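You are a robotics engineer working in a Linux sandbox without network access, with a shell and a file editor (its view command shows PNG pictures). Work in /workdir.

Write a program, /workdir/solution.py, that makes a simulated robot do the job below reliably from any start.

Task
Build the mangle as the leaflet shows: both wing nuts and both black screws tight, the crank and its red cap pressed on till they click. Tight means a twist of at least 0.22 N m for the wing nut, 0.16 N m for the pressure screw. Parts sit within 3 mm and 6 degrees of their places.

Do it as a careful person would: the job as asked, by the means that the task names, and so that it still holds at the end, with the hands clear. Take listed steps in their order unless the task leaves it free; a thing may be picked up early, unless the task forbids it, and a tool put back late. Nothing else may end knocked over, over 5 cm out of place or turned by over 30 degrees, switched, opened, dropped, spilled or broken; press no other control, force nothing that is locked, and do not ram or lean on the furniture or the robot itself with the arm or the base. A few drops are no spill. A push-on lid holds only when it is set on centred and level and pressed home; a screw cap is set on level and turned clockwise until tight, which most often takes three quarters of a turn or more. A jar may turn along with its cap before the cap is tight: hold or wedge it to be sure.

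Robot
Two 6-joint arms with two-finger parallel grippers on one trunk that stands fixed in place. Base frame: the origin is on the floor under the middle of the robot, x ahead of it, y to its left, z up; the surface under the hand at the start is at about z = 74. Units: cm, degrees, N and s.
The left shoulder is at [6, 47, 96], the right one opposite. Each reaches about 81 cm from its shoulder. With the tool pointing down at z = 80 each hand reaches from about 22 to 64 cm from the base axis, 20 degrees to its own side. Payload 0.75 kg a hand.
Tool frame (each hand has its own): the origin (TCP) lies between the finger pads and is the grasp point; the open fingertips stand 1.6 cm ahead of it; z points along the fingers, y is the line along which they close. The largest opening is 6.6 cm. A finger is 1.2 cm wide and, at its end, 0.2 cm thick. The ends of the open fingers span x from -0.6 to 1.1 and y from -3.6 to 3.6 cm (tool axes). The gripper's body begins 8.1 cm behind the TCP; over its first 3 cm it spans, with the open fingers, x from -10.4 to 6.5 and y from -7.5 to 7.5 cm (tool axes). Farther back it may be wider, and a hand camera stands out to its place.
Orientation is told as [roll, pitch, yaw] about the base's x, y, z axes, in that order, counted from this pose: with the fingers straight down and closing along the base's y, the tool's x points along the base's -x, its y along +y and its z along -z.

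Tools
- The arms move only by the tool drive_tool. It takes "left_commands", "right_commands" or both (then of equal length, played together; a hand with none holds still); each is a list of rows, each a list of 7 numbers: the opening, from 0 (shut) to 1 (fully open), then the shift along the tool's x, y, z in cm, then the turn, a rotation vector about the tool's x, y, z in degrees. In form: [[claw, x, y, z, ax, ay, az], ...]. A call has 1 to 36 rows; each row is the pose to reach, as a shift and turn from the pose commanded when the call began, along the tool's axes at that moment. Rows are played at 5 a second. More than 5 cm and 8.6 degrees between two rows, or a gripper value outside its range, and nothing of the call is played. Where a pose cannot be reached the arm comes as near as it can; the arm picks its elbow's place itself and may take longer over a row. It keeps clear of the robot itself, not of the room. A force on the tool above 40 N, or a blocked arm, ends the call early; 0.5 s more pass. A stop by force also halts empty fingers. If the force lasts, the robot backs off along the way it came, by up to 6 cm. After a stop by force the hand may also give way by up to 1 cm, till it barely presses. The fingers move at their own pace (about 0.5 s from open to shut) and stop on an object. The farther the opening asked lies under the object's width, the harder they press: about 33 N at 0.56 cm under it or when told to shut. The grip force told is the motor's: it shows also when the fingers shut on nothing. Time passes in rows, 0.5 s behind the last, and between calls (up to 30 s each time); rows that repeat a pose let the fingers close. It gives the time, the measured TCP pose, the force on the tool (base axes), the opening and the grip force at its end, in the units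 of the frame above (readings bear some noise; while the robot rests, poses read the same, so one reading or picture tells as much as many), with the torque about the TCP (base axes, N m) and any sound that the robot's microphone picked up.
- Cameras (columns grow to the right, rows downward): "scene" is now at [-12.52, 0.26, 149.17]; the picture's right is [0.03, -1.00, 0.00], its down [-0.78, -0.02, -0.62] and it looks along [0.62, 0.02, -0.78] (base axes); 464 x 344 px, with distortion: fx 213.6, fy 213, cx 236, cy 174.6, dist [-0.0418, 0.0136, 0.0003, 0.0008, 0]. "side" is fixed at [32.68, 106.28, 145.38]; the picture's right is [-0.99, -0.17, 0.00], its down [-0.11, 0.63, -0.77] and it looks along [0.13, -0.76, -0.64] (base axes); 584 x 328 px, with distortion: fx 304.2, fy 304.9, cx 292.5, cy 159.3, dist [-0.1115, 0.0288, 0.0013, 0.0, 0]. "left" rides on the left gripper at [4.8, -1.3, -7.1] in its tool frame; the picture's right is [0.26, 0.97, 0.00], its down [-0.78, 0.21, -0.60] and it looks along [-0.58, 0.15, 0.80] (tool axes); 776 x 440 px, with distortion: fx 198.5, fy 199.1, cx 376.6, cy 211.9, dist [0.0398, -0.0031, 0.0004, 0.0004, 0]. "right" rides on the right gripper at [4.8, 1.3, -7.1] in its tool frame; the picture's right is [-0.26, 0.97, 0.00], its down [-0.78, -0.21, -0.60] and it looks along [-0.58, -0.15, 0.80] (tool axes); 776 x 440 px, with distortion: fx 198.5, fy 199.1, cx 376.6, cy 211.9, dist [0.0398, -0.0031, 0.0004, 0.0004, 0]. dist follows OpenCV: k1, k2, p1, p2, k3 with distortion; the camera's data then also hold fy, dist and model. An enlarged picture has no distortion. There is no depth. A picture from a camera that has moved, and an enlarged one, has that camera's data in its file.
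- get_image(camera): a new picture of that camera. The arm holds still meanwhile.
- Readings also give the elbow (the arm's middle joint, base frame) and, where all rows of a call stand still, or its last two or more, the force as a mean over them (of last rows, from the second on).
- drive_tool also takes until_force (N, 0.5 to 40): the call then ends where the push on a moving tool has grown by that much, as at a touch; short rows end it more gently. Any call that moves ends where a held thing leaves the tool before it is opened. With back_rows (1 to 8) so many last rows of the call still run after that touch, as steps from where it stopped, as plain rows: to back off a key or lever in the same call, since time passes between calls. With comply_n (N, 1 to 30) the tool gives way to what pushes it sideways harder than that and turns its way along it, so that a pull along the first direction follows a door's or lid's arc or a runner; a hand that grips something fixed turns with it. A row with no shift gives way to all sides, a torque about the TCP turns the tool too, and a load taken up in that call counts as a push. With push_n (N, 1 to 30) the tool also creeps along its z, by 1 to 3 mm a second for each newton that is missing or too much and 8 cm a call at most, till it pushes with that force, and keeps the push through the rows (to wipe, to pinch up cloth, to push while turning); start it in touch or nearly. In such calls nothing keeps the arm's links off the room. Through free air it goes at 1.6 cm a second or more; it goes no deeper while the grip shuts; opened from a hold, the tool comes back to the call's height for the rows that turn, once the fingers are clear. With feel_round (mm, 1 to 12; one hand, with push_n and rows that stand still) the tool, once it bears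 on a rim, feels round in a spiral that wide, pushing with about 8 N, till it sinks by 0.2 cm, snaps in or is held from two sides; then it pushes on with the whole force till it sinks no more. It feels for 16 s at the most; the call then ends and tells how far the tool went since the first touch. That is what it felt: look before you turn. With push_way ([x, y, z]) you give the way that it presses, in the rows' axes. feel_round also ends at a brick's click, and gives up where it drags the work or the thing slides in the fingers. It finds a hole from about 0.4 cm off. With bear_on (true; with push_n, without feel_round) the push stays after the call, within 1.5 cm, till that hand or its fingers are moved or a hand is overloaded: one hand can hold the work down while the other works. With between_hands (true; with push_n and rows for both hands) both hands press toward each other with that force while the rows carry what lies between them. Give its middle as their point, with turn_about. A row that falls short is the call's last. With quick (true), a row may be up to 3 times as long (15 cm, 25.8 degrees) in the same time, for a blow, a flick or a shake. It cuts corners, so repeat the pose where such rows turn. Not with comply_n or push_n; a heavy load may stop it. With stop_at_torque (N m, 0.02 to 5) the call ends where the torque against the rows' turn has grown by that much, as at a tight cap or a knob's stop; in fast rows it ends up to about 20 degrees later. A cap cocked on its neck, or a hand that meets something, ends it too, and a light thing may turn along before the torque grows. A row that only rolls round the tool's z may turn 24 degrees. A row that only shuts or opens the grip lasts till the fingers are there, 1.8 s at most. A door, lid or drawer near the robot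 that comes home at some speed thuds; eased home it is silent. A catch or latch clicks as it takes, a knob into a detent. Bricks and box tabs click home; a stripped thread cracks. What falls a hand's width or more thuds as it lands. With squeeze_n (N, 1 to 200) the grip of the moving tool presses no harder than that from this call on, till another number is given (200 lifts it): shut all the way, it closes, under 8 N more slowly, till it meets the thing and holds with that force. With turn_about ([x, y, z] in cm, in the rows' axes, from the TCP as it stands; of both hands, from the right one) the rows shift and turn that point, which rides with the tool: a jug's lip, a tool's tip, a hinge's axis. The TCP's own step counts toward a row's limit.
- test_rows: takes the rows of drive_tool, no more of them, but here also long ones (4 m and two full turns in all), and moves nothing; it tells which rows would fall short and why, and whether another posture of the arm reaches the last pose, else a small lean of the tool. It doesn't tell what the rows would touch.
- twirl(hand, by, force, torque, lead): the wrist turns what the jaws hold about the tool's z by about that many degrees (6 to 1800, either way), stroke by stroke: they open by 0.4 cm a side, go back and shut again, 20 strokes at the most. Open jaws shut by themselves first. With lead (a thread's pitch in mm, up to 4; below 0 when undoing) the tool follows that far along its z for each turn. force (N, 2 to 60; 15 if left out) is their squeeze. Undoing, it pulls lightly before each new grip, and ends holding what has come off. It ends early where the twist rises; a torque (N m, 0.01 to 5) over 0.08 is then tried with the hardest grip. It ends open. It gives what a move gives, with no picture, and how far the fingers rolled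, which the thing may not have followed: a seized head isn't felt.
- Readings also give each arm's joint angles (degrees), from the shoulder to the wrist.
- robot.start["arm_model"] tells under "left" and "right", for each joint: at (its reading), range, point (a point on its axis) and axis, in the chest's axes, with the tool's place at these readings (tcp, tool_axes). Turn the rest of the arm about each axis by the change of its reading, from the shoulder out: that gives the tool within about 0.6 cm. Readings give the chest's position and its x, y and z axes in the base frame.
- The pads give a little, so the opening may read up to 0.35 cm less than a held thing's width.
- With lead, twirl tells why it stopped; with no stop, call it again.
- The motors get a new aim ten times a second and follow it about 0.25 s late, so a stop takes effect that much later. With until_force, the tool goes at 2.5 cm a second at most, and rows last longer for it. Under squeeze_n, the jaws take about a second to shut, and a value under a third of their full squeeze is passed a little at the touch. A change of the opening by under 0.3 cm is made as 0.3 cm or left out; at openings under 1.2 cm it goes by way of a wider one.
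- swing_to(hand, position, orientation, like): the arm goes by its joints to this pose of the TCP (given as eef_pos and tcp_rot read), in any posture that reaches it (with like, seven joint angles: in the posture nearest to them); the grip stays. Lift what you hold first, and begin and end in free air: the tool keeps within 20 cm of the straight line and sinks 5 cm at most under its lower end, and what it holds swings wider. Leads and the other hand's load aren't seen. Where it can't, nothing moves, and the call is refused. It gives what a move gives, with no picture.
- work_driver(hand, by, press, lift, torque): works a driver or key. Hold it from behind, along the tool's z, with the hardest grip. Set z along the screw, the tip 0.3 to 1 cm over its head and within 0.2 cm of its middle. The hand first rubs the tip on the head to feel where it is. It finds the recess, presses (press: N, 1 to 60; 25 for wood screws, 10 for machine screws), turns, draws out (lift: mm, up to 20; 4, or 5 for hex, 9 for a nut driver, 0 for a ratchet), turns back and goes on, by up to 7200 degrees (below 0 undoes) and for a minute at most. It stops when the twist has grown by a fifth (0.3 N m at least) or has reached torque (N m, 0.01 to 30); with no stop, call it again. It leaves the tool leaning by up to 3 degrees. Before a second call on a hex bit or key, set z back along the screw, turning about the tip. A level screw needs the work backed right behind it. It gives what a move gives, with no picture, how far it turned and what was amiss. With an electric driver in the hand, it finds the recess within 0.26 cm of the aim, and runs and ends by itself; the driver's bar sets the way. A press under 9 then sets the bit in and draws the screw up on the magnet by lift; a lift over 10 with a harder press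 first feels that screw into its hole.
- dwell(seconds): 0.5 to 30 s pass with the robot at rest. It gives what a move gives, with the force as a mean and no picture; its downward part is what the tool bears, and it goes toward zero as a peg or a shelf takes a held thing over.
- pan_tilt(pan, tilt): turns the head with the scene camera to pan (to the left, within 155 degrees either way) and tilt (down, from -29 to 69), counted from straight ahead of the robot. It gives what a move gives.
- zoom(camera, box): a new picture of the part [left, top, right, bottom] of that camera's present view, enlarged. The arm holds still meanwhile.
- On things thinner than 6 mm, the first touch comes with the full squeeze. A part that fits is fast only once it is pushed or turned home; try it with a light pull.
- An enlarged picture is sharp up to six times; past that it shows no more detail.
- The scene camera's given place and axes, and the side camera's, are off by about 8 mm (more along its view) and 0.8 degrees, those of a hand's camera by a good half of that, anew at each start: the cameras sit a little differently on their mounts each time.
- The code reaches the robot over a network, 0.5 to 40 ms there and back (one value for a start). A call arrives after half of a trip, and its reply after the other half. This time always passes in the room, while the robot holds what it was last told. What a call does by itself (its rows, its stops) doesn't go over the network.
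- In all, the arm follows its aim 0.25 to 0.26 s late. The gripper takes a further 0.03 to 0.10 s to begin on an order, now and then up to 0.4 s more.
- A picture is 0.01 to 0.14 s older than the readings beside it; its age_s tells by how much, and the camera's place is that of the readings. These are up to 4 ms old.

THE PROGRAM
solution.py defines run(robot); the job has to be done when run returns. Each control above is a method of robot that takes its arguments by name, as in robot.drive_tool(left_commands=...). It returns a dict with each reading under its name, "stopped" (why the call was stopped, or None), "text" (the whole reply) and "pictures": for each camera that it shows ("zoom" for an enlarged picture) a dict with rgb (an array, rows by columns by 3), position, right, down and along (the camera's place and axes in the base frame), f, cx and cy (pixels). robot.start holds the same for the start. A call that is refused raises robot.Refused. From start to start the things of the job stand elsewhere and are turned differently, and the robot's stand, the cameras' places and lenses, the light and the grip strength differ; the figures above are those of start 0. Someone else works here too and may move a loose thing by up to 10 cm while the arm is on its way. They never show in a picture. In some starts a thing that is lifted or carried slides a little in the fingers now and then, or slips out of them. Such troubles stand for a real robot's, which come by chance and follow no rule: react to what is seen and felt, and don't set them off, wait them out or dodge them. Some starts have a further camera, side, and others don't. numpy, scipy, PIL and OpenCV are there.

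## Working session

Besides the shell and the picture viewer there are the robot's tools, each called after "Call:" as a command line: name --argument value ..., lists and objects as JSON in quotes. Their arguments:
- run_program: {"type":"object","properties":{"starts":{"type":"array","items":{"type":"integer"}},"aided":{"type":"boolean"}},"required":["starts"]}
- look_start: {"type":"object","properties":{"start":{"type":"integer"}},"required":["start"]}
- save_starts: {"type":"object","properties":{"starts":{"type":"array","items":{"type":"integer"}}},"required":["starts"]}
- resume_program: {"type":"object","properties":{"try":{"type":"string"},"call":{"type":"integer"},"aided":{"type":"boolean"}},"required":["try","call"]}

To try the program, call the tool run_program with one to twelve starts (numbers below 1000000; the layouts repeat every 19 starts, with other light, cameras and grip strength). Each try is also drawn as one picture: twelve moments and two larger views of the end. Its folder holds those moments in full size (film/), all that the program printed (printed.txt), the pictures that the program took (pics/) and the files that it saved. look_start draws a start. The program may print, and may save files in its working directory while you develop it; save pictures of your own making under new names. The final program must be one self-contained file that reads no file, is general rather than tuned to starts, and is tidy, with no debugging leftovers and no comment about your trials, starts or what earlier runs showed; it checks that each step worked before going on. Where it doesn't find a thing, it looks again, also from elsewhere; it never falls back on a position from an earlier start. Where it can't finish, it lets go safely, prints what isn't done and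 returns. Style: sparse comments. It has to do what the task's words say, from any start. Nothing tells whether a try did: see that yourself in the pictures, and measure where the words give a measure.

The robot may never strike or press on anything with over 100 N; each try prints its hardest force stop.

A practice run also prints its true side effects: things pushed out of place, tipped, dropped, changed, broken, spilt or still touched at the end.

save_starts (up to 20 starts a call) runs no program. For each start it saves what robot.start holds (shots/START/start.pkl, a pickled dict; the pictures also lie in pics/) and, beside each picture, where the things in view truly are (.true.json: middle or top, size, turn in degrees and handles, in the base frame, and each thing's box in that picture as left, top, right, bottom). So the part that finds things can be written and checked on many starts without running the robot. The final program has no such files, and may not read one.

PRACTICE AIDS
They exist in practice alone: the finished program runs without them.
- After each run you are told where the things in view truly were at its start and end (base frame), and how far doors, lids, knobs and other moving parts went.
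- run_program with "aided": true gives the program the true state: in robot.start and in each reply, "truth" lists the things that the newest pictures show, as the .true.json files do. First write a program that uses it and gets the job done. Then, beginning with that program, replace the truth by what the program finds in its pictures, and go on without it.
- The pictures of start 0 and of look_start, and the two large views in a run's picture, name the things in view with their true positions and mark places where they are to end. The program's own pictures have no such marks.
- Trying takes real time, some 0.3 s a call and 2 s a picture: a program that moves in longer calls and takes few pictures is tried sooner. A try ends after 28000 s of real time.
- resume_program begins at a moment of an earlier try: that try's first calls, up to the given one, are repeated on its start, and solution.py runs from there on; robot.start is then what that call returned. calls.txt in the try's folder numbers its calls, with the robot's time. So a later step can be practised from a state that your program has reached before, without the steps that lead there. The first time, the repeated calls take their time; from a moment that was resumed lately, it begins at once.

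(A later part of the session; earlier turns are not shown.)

View /workdir/pics/a.png

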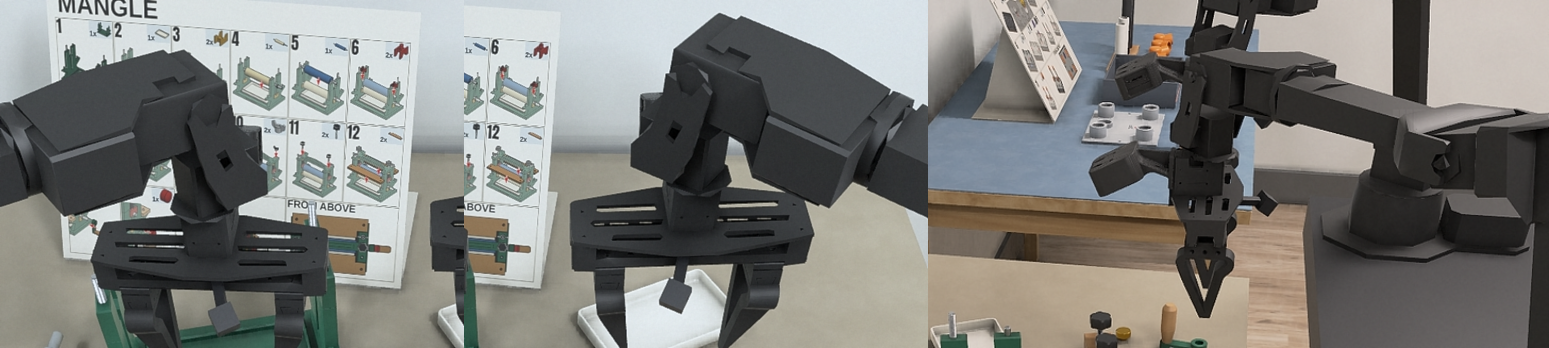

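```bash
cd /workdir
cat > dev/geo.py <<'E'
import math
import time

import cv2
import numpy as np
from scipy import ndimage, optimize
from scipy.spatial.transform import Rotation

# ---------------------------------------------------------------- geometry

DOWN = np.diag([-1.0, 1.0, -1.0])
EX, EY, EZ = np.eye(3)


def unit(v):
    v = np.asarray(v, float)
    return v / np.linalg.norm(v)


def wrap(deg, period=360.0):
    return (deg + period / 2) % period - period / 2


def rot(v):
    """Rotation matrix of a rotation vector in degrees."""
    return cv2.Rodrigues(np.radians(np.asarray(v, float)))[0]


def rotvec(R):
    return np.degrees(Rotation.from_matrix(R[:3, :3]).as_rotvec())


def pose(p=(0, 0, 0), R=None):
    T = np.eye(4)
    T[:3, 3] = p
    if R is not None:
        T[:3, :3] = R
    return T


def shift(x, y, z):
    return pose((x, y, z))


def turn(x, y, z):
    return pose(R=rot((x, y, z)))


def flat(x, y, z, yaw):
    return pose((x, y, z), rot((0, 0, yaw)))


def inv(T):
    return pose(-T[:3, :3].T @ T[:3, 3], T[:3, :3].T)


def apply(T, p):
    return np.asarray(p, float) @ T[:3, :3].T + T[:3, 3]


def yaw_of(T):
    return math.degrees(math.atan2(T[1, 0], T[0, 0]))


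def angle(a, b):
    return math.degrees(math.acos(np.clip(np.dot(unit(a), unit(b)), -1, 1)))


def gap(A, B):
    return np.linalg.norm(A[:3, 3] - B[:3, 3]), np.linalg.norm(rotvec(A[:3, :3].T @ B[:3, :3]))


def blend(A, B, s):
    R = A[:3, :3] @ rot(s * rotvec(A[:3, :3].T @ B[:3, :3]))
    return pose(A[:3, 3] + s * (B[:3, 3] - A[:3, 3]), R)


def swivel(a, b):
    """The shortest rotation that takes direction a to direction b."""
    axis = np.cross(unit(a), unit(b))
    n = np.linalg.norm(axis)
    return np.eye(3) if n < 1e-9 else rot(axis / n * angle(a, b))


def read_pose(reply, side):
    R = Rotation.from_euler('xyz', reply[side + '_tcp_rot'], degrees=True).as_matrix()
    return pose(reply[side + '_eef_pos'], R @ DOWN)


class Chain:
    """Kinematics of one arm, from the arm model in the start readings."""

    def __init__(self, start, side):
        model = start['arm_model'][side]
        used = [0, 1, 3, 4, 5, 6]
        at = np.array(model['at'], float)[used]
        self.limits = np.array(model['range'], float)[used]
        points = np.array(model['point'], float)[used] + start['chest position']
        self.sign = float(np.sign(model['axis'][0][2]))
        self.base = points[1]
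        out = rot((0, 0, self.sign * at[0])) @ EX
        upper = points[2] - points[1]
        self.upper = np.linalg.norm(upper)
        self.crook = math.degrees(math.atan2(upper @ out, upper[2])) - at[1]
        self.fore = np.linalg.norm(points[4] - points[2])
        self.hand = np.linalg.norm(np.array(model['tcp']) + start['chest position'] - points[4])
        self.mount = np.array([[0.0, 0, 1], [0, 1, 0], [-1, 0, 0]])
        self.signs = np.array([self.sign, 1, 1, self.sign, 1, self.sign])

    def frames(self, q):
        """Joint points, joint axes and the tool pose."""
        q = np.asarray(q, float) * self.signs
        R0 = rot((0, 0, q[0]))
        R1 = R0 @ rot((0, q[1] + self.crook, 0))
        elbow = self.base + R1[:, 2] * self.upper
        R2 = R0 @ rot((0, q[1] + q[2] - 90, 0))
        wrist = elbow + R2[:, 0] * self.fore
        R3 = R2 @ rot((q[3], 0, 0))
        R4 = R3 @ rot((0, q[4], 0))
        R5 = R4 @ rot((q[5], 0, 0))
        points = np.array([self.base, self.base, elbow, wrist, wrist, wrist])
        axes = np.array([EZ, R0[:, 1], R0[:, 1], R2[:, 0], R3[:, 1], R4[:, 0]]) * self.signs[:, None]
        return points, axes, pose(wrist + R5[:, 0] * self.hand, R5 @ self.mount)

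    def forward(self, q):
        return self.frames(q)[2]

    def jacobian(self, q):
        """Shift (cm) and turn (degrees) of the tool for each degree of each joint."""
        points, axes, T = self.frames(q)
        return np.vstack([np.radians(np.cross(axes, T[:3, 3] - points)).T, axes.T])

    def inverse(self, T, near=None, slack=0.0):
        """Joint angles for a tool pose, or None where it is out of reach."""
        w = T[:3, 3] - T[:3, 2] * self.hand - self.base
        d = np.linalg.norm(w)
        if d > self.upper + self.fore - slack or d < 8:
            return None
        azimuth = math.degrees(math.atan2(w[1], w[0]))
        bend = math.degrees(math.acos((d * d - self.upper ** 2 - self.fore ** 2) / (2 * self.upper * self.fore)))
        lift = math.degrees(math.acos((d * d + self.upper ** 2 - self.fore ** 2) / (2 * d * self.upper)))
        q1 = math.degrees(math.atan2(math.hypot(w[0], w[1]), w[2])) - lift - self.crook
        q2 = bend + self.crook
        M = (rot((0, 0, azimuth)) @ rot((0, q1 + q2 - 90, 0))).T @ T[:3, :3] @ self.mount.T
        best = None
        for s in (1, -1):
            q4 = s * math.degrees(math.acos(np.clip(M[0, 0], -1, 1)))
            q3 = math.degrees(math.atan2(s * M[1, 0], -s * M[2, 0]))
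            q5 = math.degrees(math.atan2(s * M[0, 1], s * M[0, 2]))
            q = np.array([azimuth, q1, q2, q3, q4, q5]) * self.signs
            if near is not None:
                q[3:] = near[3:] + wrap(q[3:] - near[3:])
                if best is None or np.abs(q - near).sum() < np.abs(best - near).sum():
                    best = q
            elif s == 1:
                best = q
        if (best < self.limits[:, 0] + 2 * slack).any() or (best > self.limits[:, 1] - 2 * slack).any():
            return None
        return best
E
python3 - <<'E'
import sys,pickle; sys.path.insert(0,'dev')
from geo import *
np.set_printoptions(precision=2,suppress=True)
for i in (0,5,9):
  s=pickle.load(open(f'shots/{i}/start.pkl','rb'))
  for side in ('left','right'):
    c=Chain(s,side); q=np.array(s['arm_model'][side]['at'])[[0,1,3,4,5,6]]
    T=read_pose(s,side)
    print(side,c.upper,c.fore,c.hand,c.crook,gap(c.forward(q),T),c.inverse(T)-q, np.abs(c.frames(q)[1]-np.array(s['arm_model'][side]['axis'])[[0,1,3,4,5,6]]).max())
E
```

```text
left 30.589333108127747 29.993009185475202 19.975172089371345 11.238752544973078 (np.float64(0.014819300857507392), np.float64(0.08374535901628434)) [ 0.03 -0.01  0.01 -0.03 -0.05  0.09] 0.00010384264980537426
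right 30.58055100877026 30.00568279509733 19.976178313180927 11.228126669668512 (np.float64(0.015161673295059621), np.float64(0.06791408518621765)) [ 0.02 -0.   -0.03 -0.05  0.03  0.06] 0.00010953605791355972
left 30.58920724700135 29.997573235180212 19.975299747438083 11.224798339324531 (np.float64(0.018375360165499562), np.float64(0.07375200590117238)) [ 0.01  0.03 -0.03 -0.03  0.    0.08] 0.00012897858078318725
right 30.590107878201415 29.99361598740639 19.973775306636448 11.229037294858896 (np.float64(0.0346759532823201), np.float64(0.05861643084621263)) [-0.04 -0.    0.02  0.   -0.08 -0.04] 0.00012251032814337287
left 30.585424633311856 30.000621660225644 19.974719021803548 11.22641817426184 (np.float64(0.019756272475009194), np.float64(0.0664955923800167)) [ 0.04  0.03 -0.03 -0.04  0.01  0.1 ] 7.38405386068175e-05
right 30.584213248014077 30.000033333314814 19.976110732572543 11.22416436711061 (np.float64(0.021370504710583386), np.float64(0.11062480840490463)) [ 0.03 -0.15  0.32 -0.05 -0.25  0.07] 0.00012709153231652004
```

```bash
cd /workdir; cat > dev/ex.py <<'E'
# exploration helpers (not part of the solution)
import pickle
from geo import *
np.set_printoptions(precision=2,suppress=True,linewidth=200)
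class XArm:
    def __init__(s,robot,side,start=None):
        s.r=robot; s.side=side; s.ch=Chain(start or robot.start,side); s.upd(robot.start); s.cmd=s.T.copy(); s.grip=1.0
    def upd(s,r):
        s.last=r; s.T=read_pose(r,s.side); s.q=np.array(r[s.side+'_joint angles'])[[0,1,3,4,5,6]]; s.F=np.array(r[s.side+'_ft_force'])
        return r
    def swing(s,T):
        e=Rotation.from_matrix(T[:3,:3]@DOWN).as_euler('xyz',degrees=True)
        q=s.ch.inverse(T)
        r=s.r.swing_to(hand=s.side,position=[float(v) for v in T[:3,3]],orientation=[float(v) for v in e],like=[float(v) for v in np.insert(q,2,0)])
        s.cmd=T.copy(); return s.upd(r)
    def play(s,poses,**kw):
        for i in range(0,len(poses),36):
            ch=poses[i:i+36]; rows=[]
            for P in ch:
                D=inv(s.cmd)@P
                rows.append([float(v) for v in [s.grip,*D[:3,3],*rotvec(D)]])
            r=s.upd(s.r.drive_tool(**{s.side+'_commands':rows},**kw)); s.cmd=ch[-1].copy()
            if r['stopped']: print('STOP',r['stopped']); s.cmd=s.T.copy(); break
        return r
    def line(s,T,step=4.0,**kw):
        d,a=gap(s.cmd,T); n=max(1,int(np.ceil(max(d/step,a/8))))
        return s.play([blend(s.cmd,T,(i+1)/n) for i in range(n)],**kw)
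    def joint(s,T):
        q0=s.ch.inverse(s.cmd); q1=s.ch.inverse(T)
        if q1 is None: print('unreachable',T[:3,3]); return None
        n=1
        while True:
            P=[s.ch.forward(q0+(q1-q0)*i/n) for i in range(n+1)]
            if all(gap(a,b)[0]<4.5 and gap(a,b)[1]<8 for a,b in zip(P,P[1:])): break
            n+=1
        return s.play(P[1:])
def tool(x,y,z,yaw=0,tilt=0,toward=None):
    R=rot((0,0,yaw))@DOWN
    if tilt:
        a=yaw if toward is None else toward
        R=rot(-tilt*(rot((0,0,a))@EY))@R
    return pose((x,y,z),R)
class Shots:
    def __init__(s,robot): s.r=robot; s.all=[]
    def take(s,cam,tag,box=None,arm=None):
        r=s.r.get_image(camera=cam) if box is None else s.r.zoom(camera=cam,box=[int(v) for v in box])
        p=dict(r['pictures'][cam if box is None else 'zoom']); p['tag']=tag; p['cam']=cam
        if arm is not None: p['T']=arm.T.copy(); p['q']=arm.q.copy(); p['cmd']=arm.cmd.copy(); p['open']=arm.last[arm.side+'_opening']
        p['truth']=r.get('truth')
        s.all.append(p); return p
    def around(s,cam,tag,point,half,arm=None,base=None):
        p=base or s.take(cam,tag+'_full',arm=arm)
        v=np.array(point)-p['position']; x,y,z=v@p['right'],v@p['down'],v@p['along']
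        u,w=p['cx']+p['f']*x/z,p['cy']+p['f']*y/z; h=p['f']*half/z
        H,W=p['rgb'].shape[:2]
        return s.take(cam,tag,[max(0,u-h),max(0,w-h),min(W,u+h),min(H,w+h)],arm)
    def save(s,name='shots.pkl'): pickle.dump(s.all,open(name,'wb'))
E
cat > solution.py <<'E'
import sys; sys.path.insert(0,'/workdir/dev')
from ex import *
def run(robot):
    L=XArm(robot,'left'); R=XArm(robot,'right'); S=Shots(robot)
    F=flat(55,18.3,74,-76)
    r=L.swing(tool(25,55,105,0)); print(r['text'])
    R.swing(tool(25,-45,105,0))
    b=S.take('scene','scene')
    S.around('scene','sc_frame',(55,18.3,83),16,base=b)
    b=S.take('side','side')
    S.around('side','sd_frame',(55,18.3,83),13,base=b)
    S.around('side','sd_roll',(44,42,77),12,base=b)
    for i,T in enumerate([tool(50,20,104,14),tool(50,20,104,-76),tool(40,18,98,14,20),tool(47,34,100,-76,20),tool(44,8,100,60,10),tool(52,30,100,-120,10)]):
        L.line(pose(np.r_[L.cmd[:2,3],105],L.cmd[:3,:3]))
        if L.joint(pose(np.r_[T[:2,3],105],T[:3,:3])) is None: continue
        L.line(T)
        print(i,L.T[:3,3]-T[:3,3],L.q,L.ch.inverse(T)-L.q)
        S.around('left',f'fr{i}',(55,18.3,83),14,arm=L)
    S.save()
E
```

```text
(no output)
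```

Call:
run_program --starts '[0]'

```text
start 0: the program ran to its end; ended at 27 s after 33 calls; force stops 0; side effects: none; picture: runs/006_start0/film.png
truly, at the start (base frame, cm): mangle frame middle [55.0, 18.3, 83.8], turned -76.0 degrees; drip pan middle [63.8, -14.0, 75.0], turned -63.0 degrees; drive roller middle [44.7, 38.4, 76.8], turned -92.0 degrees; pressure roller middle [43.5, 46.1, 76.8], turned -92.0 degrees; top bar middle [35.6, 16.8, 75.3], turned -96.0 degrees; brass bearing middle [32.2, 0.1, 75.1], turned -85.0 degrees; sliding bearing middle [40.4, 1.4, 75.7], turned -98.0 degrees; coil spring middle [39.9, -11.9, 75.4], turned -96.0 degrees; spring button middle [34.6, -12.5, 74.7], turned -92.0 degrees; feed board middle [62.6, 56.1, 74.5], turned 6.0 degrees; brass bearing middle [31.9, -5.5, 75.1], turned -104.0 degrees; sliding bearing middle [38.6, -5.5, 75.7], turned -114.0 degrees; coil spring middle [36.9, -17.0, 75.4], turned -90.0 degrees; spring button middle [44.0, -24.0, 74.7], turned -64.0 degrees; feed board middle [48.4, 67.7, 74.5], turned -2.0 degrees; wing nut middle [46.4, -0.5, 75.0], turned -2.0 degrees
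truly, at the end (base frame, cm): mangle frame middle [55.0, 18.3, 83.8], turned -76.0 degrees; drip pan middle [63.8, -14.0, 75.0], turned -63.0 degrees; drive roller middle [44.7, 38.4, 76.8], turned -92.0 degrees; pressure roller middle [43.5, 46.1, 76.8], turned -92.0 degrees; top bar middle [35.6, 16.8, 75.3], turned -96.0 degrees; brass bearing middle [32.2, 0.1, 75.1], turned -85.0 degrees; sliding bearing middle [40.4, 1.4, 75.7], turned -98.0 degrees; coil spring middle [39.9, -11.9, 75.4], turned -96.0 degrees; spring button middle [34.6, -12.5, 74.7], turned -92.0 degrees; feed board middle [62.6, 56.1, 74.5], turned 6.0 degrees; brass bearing middle [31.9, -5.5, 75.1], turned -104.0 degrees; sliding bearing middle [38.6, -5.5, 75.7], turned -114.0 degrees; coil spring middle [36.9, -17.0, 75.4], turned -90.0 degrees; spring button middle [44.0, -24.0, 74.7], turned -64.0 degrees; feed board middle [48.4, 67.7, 74.5], turned -2.0 degrees; wing nut middle [46.4, -0.5, 75.0], turned -2.0 degrees
time: 2.2
left_eef_pos: [25.14, 54.93, 104.71]
left_tcp_rot: [-0.2, 0.5, -0.1]
left_ft_force: [1.8, 0.7, 1.3]
left_moment: [0.06, -0.02, 0.05]
left_opening: 6.6
left_finger_force: 0.1
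left_joint angles: [-22.5, -28.5, 0.0, 119.5, -0.1, 89.6, -22.6]
left_elbow: [-2.4, 43.5, 125.19]
right_eef_pos: [33.86, -9.68, 103.08]
right_tcp_rot: [-1.1, 0.9, 0.4]
right_ft_force: [-0.4, -0.9, -0.3]
right_moment: [0.03, 0.03, 0.03]
right_opening: 6.6
right_finger_force: 0.0
right_joint angles: [53.2, 22.8, 0.0, 64.0, 0.1, 94.6, 52.8]
right_elbow: [16.2, -33.28, 121.39]
chest position: [0.01, -0.0, 96.0]
chest axes: [[1.0, 0.0, 0.0], [0.0, 1.0, 0.0], [0.0, 0.0, 1.0]]
head pan, tilt: [1.8, 51.7]
0 [ 0.  -0.1 -1.6] [ 31.6  37.2  41.2   0.  103.3  45.2] [-0.06 -1.04 -1.39 -0.    0.73  0.34]
1 [ 0.12 -0.14 -1.81] [ 31.6  38.1  40.   -0.1 104.1 -44.3] [-0.06 -1.94 -0.19  0.1  -0.07 -0.16]
2 [ 0.06  0.11 -0.27] [ 48.   12.4  92.1 -18.9  67.7  67.9] [ 0.25 -0.52  0.22 -0.25 -0.35  0.47]
3 [-0.06  0.05 -0.31] [  9.3   9.1  92.7  19.   71.7 -71.6] [-0.1  -0.35  0.04  0.37 -0.32 -0.29]
unreachable [ 44.   8. 105.]
5 [ 0.07  0.19 -1.69] [  16.2   30.9   60.5    9.5   93.1 -103.1] [ 0.14 -1.94 -0.04  0.23 -0.17 -0.26]
```

```bash
cd /workdir; cat > dev/sheet.py <<'E'
import sys,pickle,cv2,numpy as np
def sheet(ims,cols=2,w=776,out='/workdir/pics/a.png',tags=None):
    o=[]
    for i,im in enumerate(ims):
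        im=cv2.resize(im,(w,int(im.shape[0]*w/im.shape[1])),interpolation=cv2.INTER_AREA if im.shape[1]>w else cv2.INTER_CUBIC).copy()
        if tags: cv2.putText(im,str(tags[i]),(4,14),0,.5,(255,0,255),1,cv2.LINE_AA)
        o.append(im)
    rows=[]
    for i in range(0,len(o),cols):
        r=o[i:i+cols]; h=max(x.shape[0] for x in r)
        r=[np.pad(x,((0,h-x.shape[0]),(0,0),(0,0))) for x in r]+[np.zeros((h,w,3),np.uint8)]*(cols-len(r))
        rows.append(np.hstack(r))
    cv2.imwrite(out,np.vstack(rows)[:,:,::-1])
if __name__=='__main__':
    S=pickle.load(open(sys.argv[1],'rb')); tags=sys.argv[4:]
    if not tags: print([p['tag'] for p in S]); sys.exit()
    P=[p for t in tags for p in S if p['tag']==t]
    sheet([p['rgb'] for p in P],int(sys.argv[2]),int(sys.argv[3]),tags=[p['tag'] for p in P])
E
python3 dev/sheet.py runs/006_start0/shots.pkl 2 776 sc_frame sd_frame fr0 fr1 fr2 fr3
```

```text
(no output)
```

View /workdir/pics/a.png

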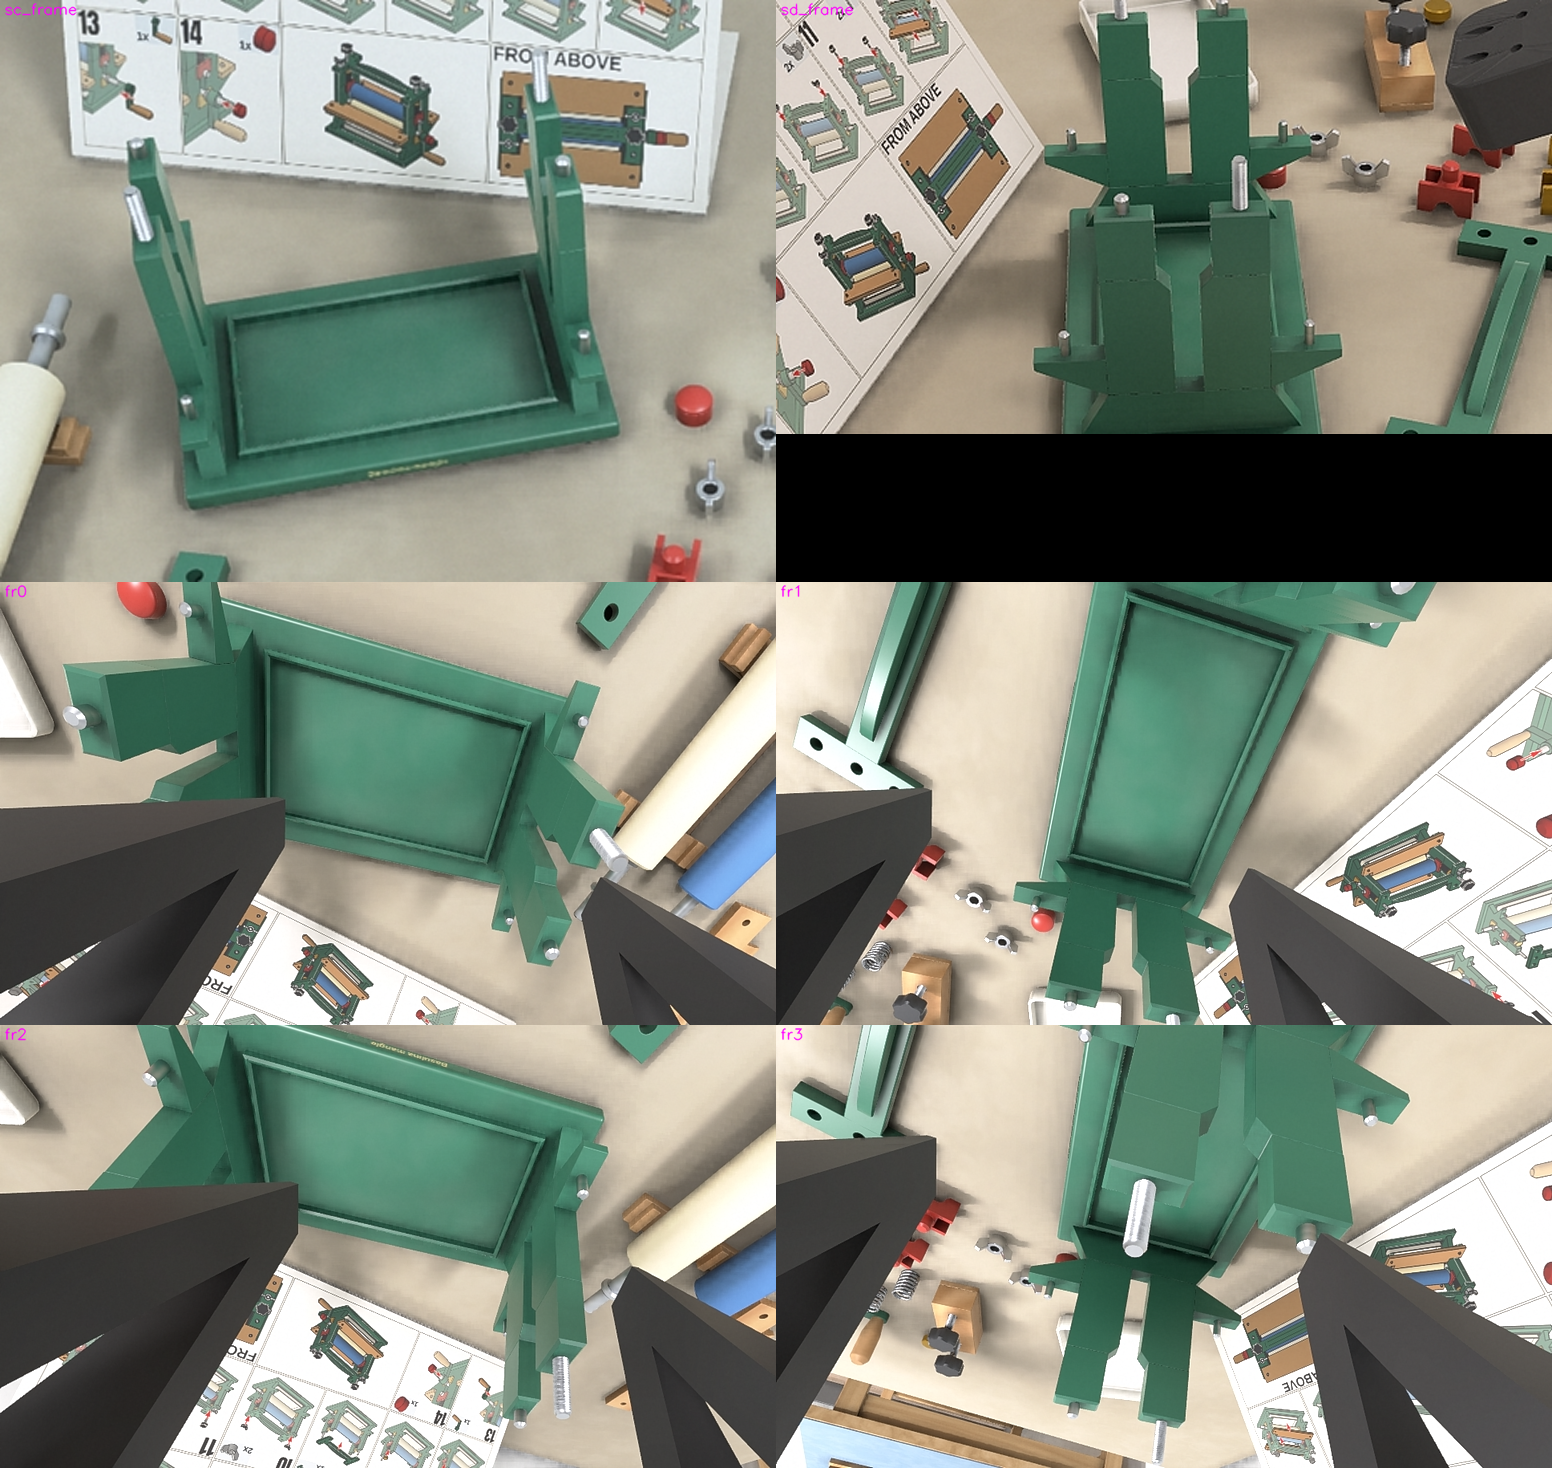

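```bash
cd /workdir; sed -i 's/^from scipy.spatial.transform import Rotation/from scipy.spatial import ConvexHull\nfrom scipy.spatial.transform import Rotation/' dev/geo.py; cat > dev/vis.py <<'E'
from geo import *

# ---------------------------------------------------------------- shapes and model fitting


def box(x0, x1, y0, y1, z0, z1):
    return np.array([(x, y, z) for x in (x0, x1) for y in (y0, y1) for z in (z0, z1)], float)


def slab(x0, x1, outline):
    """A convex (y, z) outline drawn out along x."""
    return np.array([(x, y, z) for x in (x0, x1) for y, z in outline], float)


def lathe(profile, x=0.0, y=0.0, n=18):
    """A convex (z, radius) profile turned about an upright axis."""
    a = np.arange(n) * 2 * np.pi / n
    grow = 2 / (1 + math.cos(np.pi / n))
    return np.vstack([np.c_[x + grow * r * np.cos(a), y + grow * r * np.sin(a), np.full(n, z)] for z, r in profile])


def ring(x, y, z, r, n=18):
    return lathe([(z, r)], x, y, n)


def mirrored(solids, axis):
    flip = np.ones(3)
    flip[axis] = -1
    return list(solids) + [s * flip for s in solids]


class Shape:
    """A union of convex solids, with points along its edges and along the rims of its holes."""

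    def __init__(self, solids, rims=(), step=0.2, plain=(), colour=None):
        self.colour = colour
        self.solids = list(solids) + list(plain)
        self.vertices = np.vstack(list(solids) + list(rims) + list(plain))
        planes, edges, first = [], [], 0
        for k, v in enumerate(self.solids):
            hull = ConvexHull(v)
            eq = hull.equations
            planes.append(eq[np.unique(np.round(eq, 3) + 0.0, axis=0, return_index=True)[1]])
            if k >= len(solids):
                continue
            for f, others in enumerate(hull.neighbors):
                for j, g in enumerate(others):
                    if g > f and eq[f, :3] @ eq[g, :3] < 0.9999:
                        a, b = np.delete(hull.simplices[f], j) + first
                        edges.append((a, b, eq[f, :3], eq[g, :3], eq[f, :3] @ eq[g, :3] < 0.82, False))
            first += len(v)
        for v in rims:
            up = unit(np.cross(v[1] - v[0], v[2] - v[1]))
            edges += [(first + i, first + (i + 1) % len(v), up, up, True, True) for i in range(len(v))]
            first += len(v)
        self.planes = np.vstack(planes).astype(np.float32)
        self.starts = np.cumsum([0] + [len(p) for p in planes[:-1]])
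        self.middles = np.array([(v.min(0) + v.max(0)) / 2 for v in self.solids])
        self.radii = np.array([np.linalg.norm(v - m, axis=1).max() for v, m in zip(self.solids, self.middles)])
        self.middle = (self.vertices.min(0) + self.vertices.max(0)) / 2
        if edges:
            self._sample(edges, step)

    def _sample(self, edges, step):
        a, b, n1, n2, sharp, rim = (np.array(c) for c in zip(*edges))
        length = np.linalg.norm(self.vertices[b] - self.vertices[a], axis=1)
        count = np.maximum(1, np.round(length / step)).astype(int)
        e = np.repeat(np.arange(len(a)), count)
        t = np.concatenate([(np.arange(c) + 0.5) / c for c in count])[:, None]
        points = (1 - t) * self.vertices[a[e]] + t * self.vertices[b[e]]
        along = ((self.vertices[b] - self.vertices[a]) / length[:, None])[e]
        across = np.cross(along, n1[e])
        angles = (np.arange(12) + 0.37) * np.pi / 6
        filled = sum(self.contains(points + 0.02 * (math.cos(w) * n1[e] + math.sin(w) * across)).astype(int)
                     for w in angles)
        real = rim[e] | (filled < 6) | ~sharp[e] & (filled < 7) | sharp[e] & (filled > 7) & (filled < 11)
        keep = real & (rim[e] | (length[e] > 0.25 * step) | (np.arange(len(e)) % 2 == 0))
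        e = e[keep]
        self.links = (a[e], b[e], t[keep])
        self.points, self.along = points[keep], along[keep]
        self.n1, self.n2, self.sharp = n1[e], n2[e], sharp[e]
        self.inner = filled[keep] > 7

    def contains(self, points):
        d = points.astype(np.float32) @ self.planes[:, :3].T + self.planes[:, 3]
        return (np.maximum.reduceat(d, self.starts, axis=1) < 0).any(1)

    def hides(self, points, eye, margin=0.03):
        """Which of the points this shape hides from the eye (all in its own frame)."""
        hidden = np.zeros(len(points), bool)
        rays = points - eye
        length = np.linalg.norm(rays, axis=1)
        to_middle = self.middles - eye
        reach = (rays / length[:, None]) @ to_middle.T
        near = ((to_middle ** 2).sum(1) - reach ** 2 < self.radii ** 2) & (reach - self.radii < length[:, None])
        for k in np.flatnonzero(near.any(0)):
            i = np.flatnonzero(near[:, k] & ~hidden)
            planes = self.planes[self.starts[k]:self.starts[k + 1] if k + 1 < len(self.starts) else None]
            a = points[i] @ planes[:, :3].T + planes[:, 3] + margin
            b = planes[:, :3] @ eye + planes[:, 3] + margin
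            t = a / (a - b + 1e-12)
            enter = np.where(a > 0, np.where(b > 0, 2.0, t), 0.0).max(1)
            leave = np.where((a <= 0) & (b > 0), t, 1.0).min(1)
            hidden[i] = enter < leave
        return hidden


class View:
    """One picture with its lens. Poses of things are given in the camera's frame."""

    def __init__(self, picture):
        self.rgb = np.ascontiguousarray(picture['rgb'])
        self.h, self.w = self.rgb.shape[:2]
        self.f = np.array([picture['f'], picture.get('fy', picture['f'])])
        self.c = np.array([picture['cx'], picture['cy']]) - 0.5
        self.dist = np.array(picture.get('dist', [0] * 5), float)
        u, _, vt = np.linalg.svd(np.c_[picture['right'], picture['down'], picture['along']])
        self.told = pose(picture['position'], u @ vt)
        self.smooth = cv2.GaussianBlur(self.rgb.astype(np.float32), (0, 0), 0.7)
        self._bearings = None

    def project(self, p):
        p = np.atleast_2d(p)
        x = p[:, :2] / np.maximum(p[:, 2:], 0.3)
        if self.dist.any():
            k1, k2, p1, p2 = self.dist[:4]
            r = np.minimum((x ** 2).sum(1), 6.0)
            xy = 2 * x[:, 0] * x[:, 1]
            x = x * (1 + k1 * r + k2 * r * r)[:, None] + np.c_[p1 * xy + p2 * (r + 2 * x[:, 0] ** 2),
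                                                               p2 * xy + p1 * (r + 2 * x[:, 1] ** 2)]
        return x * self.f + self.c

    def rays(self, uv):
        K = np.array([[self.f[0], 0, self.c[0]], [0, self.f[1], self.c[1]], [0, 0, 1]])
        x = cv2.undistortPoints(np.array(uv, float).reshape(-1, 1, 2), K, self.dist)[:, 0]
        return np.c_[x, np.ones(len(x))]

    def inside(self, uv, border=3):
        return (uv >= border).all(-1) & (uv[..., 0] < self.w - border) & (uv[..., 1] < self.h - border)

    def outline(self, shape, T, others=(), limit=900):
        """The edge points of a shape that can be seen: indices, pixels and normals in the picture."""
        eye = inv(T)[:3, 3]
        to_eye = eye - shape.points
        f1, f2 = (to_eye * shape.n1).sum(1) > 0, (to_eye * shape.n2).sum(1) > 0
        i = np.flatnonzero((f1 != f2) | shape.sharp & f1)
        p = apply(T, shape.points[i])
        i = i[self.inside(self.project(p)) & (p[:, 2] > 1)]
        if len(i) > 2 * limit:
            i = i[np.linspace(0, len(i) - 1, 2 * limit).astype(int)]
        i = i[~shape.hides(shape.points[i], eye)]
        for other, P in others:
            back = inv(P)
            i = i[~other.hides(apply(back @ T, shape.points[i]), back[:3, 3], -0.03)]
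        p = apply(T, shape.points[i])
        uv = self.project(p)
        d = self.project(p + 0.01 * shape.along[i] @ T[:3, :3].T) - uv
        size = np.linalg.norm(d, axis=1)
        normal = np.c_[-d[:, 1], d[:, 0]] / np.maximum(size, 1e-9)[:, None]
        out = self.project(p + 0.01 * (shape.n1[i] + shape.n2[i]) @ T[:3, :3].T) - uv
        normal *= np.where((out * normal).sum(1) < 0, -1, 1)[:, None]
        ok = size > 0.0025 * self.f[0] / p[:, 2]
        return i[ok], uv[ok], normal[ok], (f1 != f2)[i[ok]] & ~shape.inner[i[ok]]

    def profiles(self, uv, normal, reach):
        """How much like an edge the picture is at each step along each normal."""
        s = np.arange(-reach - 1, reach + 2, dtype=np.float32)
        line = (uv[:, None] + s[None, :, None] * normal[:, None]).astype(np.float32)
        side = (np.c_[normal[:, 1], -normal[:, 0]][:, None] * 1.2).astype(np.float32)
        a, b, c = (cv2.remap(self.smooth, line + k * side, None, cv2.INTER_LINEAR, borderMode=cv2.BORDER_REPLICATE)
                   for k in (-1, 0, 1))
        mean = (a + b + c) / 3
        level = ndimage.uniform_filter1d(mean.mean(2), 9, axis=1, mode='nearest')[:, 1:-1] + 40
        across = tinted_norm(mean[:, 2:] - mean[:, :-2]) / 2
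        lengthwise = tinted_norm(c - a)[:, 1:-1] / 2.4
        return np.maximum(across - 0.8 * lengthwise, 0) / level


def tinted_norm(d):
    grey = d.mean(-1)
    return np.sqrt(grey ** 2 + 1.5 * ((d - grey[..., None]) ** 2).sum(-1))


def peaks(strength, count=4):
    """Offsets and weights of the strongest maxima in each profile."""
    left, mid, right = strength[:, :-2], strength[:, 1:-1], strength[:, 2:]
    height = np.where((mid > left) & (mid >= right), mid, 0)
    j = np.argsort(-height, axis=1)[:, :count]
    left, mid, right, height = (np.take_along_axis(a, j, 1) for a in (left, mid, right, height))
    offset = j + 1 - strength.shape[1] // 2 + np.clip(0.5 * (left - right) / (left - 2 * mid + right - 1e-9), -0.5, 0.5)
    return offset, height ** 2 / (height ** 2 + 0.025 ** 2) * (0.5 + 0.5 * height / (height.max(1, keepdims=True) + 1e-6))


def twist(x):
    return pose(x[:3], rot(x[3:]))


def untwist(T):
    return np.r_[T[:3, 3], rotvec(T)]


def pixel_rates(view, T, points, normal):
    """Pixels along each normal for each cm and degree of a step of the body in its own frame."""
    p = apply(T, points)
    uv = view.project(p)
    g = np.stack([((view.project(p + 0.001 * T[:3, k]) - uv) * normal).sum(1) for k in range(3)], 1) / 0.001
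    return np.c_[g, np.radians(np.cross(points, g))]


def pull(offset, weight, now, sigma):
    """Where each edge point is drawn to, and how firmly."""
    w = weight * np.exp(-0.5 * ((offset - now[:, None]) / sigma) ** 2)
    total = w.sum(1)
    return (w * offset).sum(1) / (total + 1e-9), total / (total + 0.25)
E
cat > dev/manual.py <<'E'
import pickle,sys; sys.path.insert(0,'/workdir/dev')
from vis import *
np.set_printoptions(precision=2,suppress=True,linewidth=200)
S={p['tag']:p for p in pickle.load(open('/workdir/runs/006_start0/shots.pkl','rb'))}
P0=dict(by=7.5,bz=1.2,xo=11.2,xi=10,py=4.2,su=1.3,sl=.65,zt=16.8,zc1=13,zc0=12,zs=6,zb=8,zb2=7,zb3=5.5,yb=8.6,rx=9,ry=5.5,rz=1.8,ys=2.8,zp=17.6,yp=6.8,zq=9.5)
obs={'fr0':((0,582),1,[(64,664,'xo,-py,zt'),(104,673,'xi,-py,zt'),(113,762,'xi,-su,zt'),(80,752,'xo,-su,zt'),(73,717,'wx,-ys,zp'),(617,862,'-wx,-ys,19.6'),(551,953,'-wx,ys,zp'),(583,722,'-wx,-yp,zq'),(509,920,'-wx,yp,zq'),(185,609,'wx,-yp,zq'),(266,650,'rx,-ry,rz'),(531,722,'-rx,-ry,rz'),(490,866,'-rx,ry,rz'),(579,681,'-xi,-yb,zb'),(600,685,'-xo,-yb,zb')]),
'sd_frame':((776,0),776/584,[(1098,221,'-xo,py,zt'),(1154,221,'-xo,su,zt'),(1212,219,'-xo,-su,zt'),(1269,219,'-xo,-py,zt'),(1156,278,'-xo,su,zc1'),(1170,289,'-xo,sl,zc0'),(1213,277,'-xo,-su,zc1'),(1199,288,'-xo,-sl,zc0'),(1175,391,'-xo,sl,zs'),(1203,391,'-xo,-sl,zs'),(1035,365,'-xo,yb,zb'),(1037,378,'-xo,yb,zb2'),(1104,363,'-xo,py,zb'),(1106,402,'-xo,py,zb3'),(1341,352,'-xo,-yb,zb'),(1340,367,'-xo,-yb,zb2'),(1273,355,'-xo,-py,zb'),(1272,395,'-xo,-py,zb3'),(1239,159,'-wx,-ys,19.6'),(1121,199,'-wx,ys,zp'),(1099,21,'xi,py,zt'),(1147,21,'xi,su,zt'),(1197,20,'xi,-su,zt'),(1247,19,'xi,-py,zt'),(1168,176,'xi,sl,zs'),(1192,176,'xi,-sl,zs'),(1045,155,'xi,yb,zb'),(1311,145,'xi,-yb,zb')]),
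'sc_frame':((0,0),776/464,[(186,497,'-12.2,-by,bz'),(619,424,'12.2,-by,bz'),(188,507,'-12.2,-by,0'),(619,436,'12.2,-by,0'),(226,317,'-rx,ry,rz'),(527,267,'rx,ry,rz'),(558,402,'rx,-ry,rz'),(238,455,'-rx,-ry,rz'),(131,189,'-wx,-ys,19.6'),(540,50,'wx,ys,19.6'),(138,141,'-wx,ys,zp'),(562,158,'wx,-ys,zp'),(186,397,'-wx,-yp,zq'),(584,333,'wx,-yp,zq')]),
'fr3':((776,1025),1,[(1135,1250,'-wx,-ys,19.6'),(1306,1247,'-wx,ys,zp'),(1371,1120,'-wx,yp,zq'),(1409,1095,'-xo,yb,zb'),(1404,1112,'-xi,yb,zb'),(1075,1414,'wx,-ys,zp'),(1217,1330,'wx,yp,zq'),(1108,1160,'-xo,-py,zt'),(1193,1181,'-xo,-su,zt'),(1351,1231,'-xo,py,zt'),(1268,1208,'-xo,su,zt')])}
F=flat(55,18.3,74,-76); V={k:View(S[k]) for k in obs}; keys=list(P0)
def res(x):
    P=dict(zip(keys,x)); P['wx']=(P['xo']+P['xi'])/2; r=[]
    for n,(k,(o,sc,pts)) in enumerate(obs.items()):
        d=x[len(keys)+6*n:][:6]; T=inv(V[k].told@twist(d))@F
        r+=list((V[k].project(apply(T,[eval(e,{},P) for _,_,e in pts]))-(np.array([p[:2] for p in pts])-o)/sc).ravel())+list(d/[1,1,1,3,3,3])
    return np.array(r)
r=optimize.least_squares(res,np.r_[list(P0.values()),np.zeros(24)],loss='soft_l1')
print({k:round(float(v),2) for k,v in zip(keys,r.x)}, np.std(r.fun)); print(r.x[len(keys):].reshape(-1,6))
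E
python3 dev/manual.py
```

```text
{'by': 6.96, 'bz': 0.97, 'xo': 11.13, 'xi': 9.91, 'py': 4.59, 'su': 1.49, 'sl': 0.79, 'zt': 16.53, 'zc1': 12.72, 'zc0': 11.97, 'zs': 4.8, 'zb': 7.0, 'zb2': 5.99, 'zb3': 4.06, 'yb': 8.57, 'rx': 9.01, 'ry': 5.49, 'rz': 2.06, 'ys': 3.07, 'zp': 17.55, 'yp': 6.77, 'zq': 8.65} 1.5130853680211889
[[ 0.89  0.64  0.87  1.65 -1.32  0.27]
 [-0.66 -1.6   0.23 -1.01 -0.13 -0.4 ]
 [ 0.04  0.26 -0.   -0.75  0.57  0.32]
 [ 0.79 -0.09  0.58 -1.58 -1.85 -0.81]]
```

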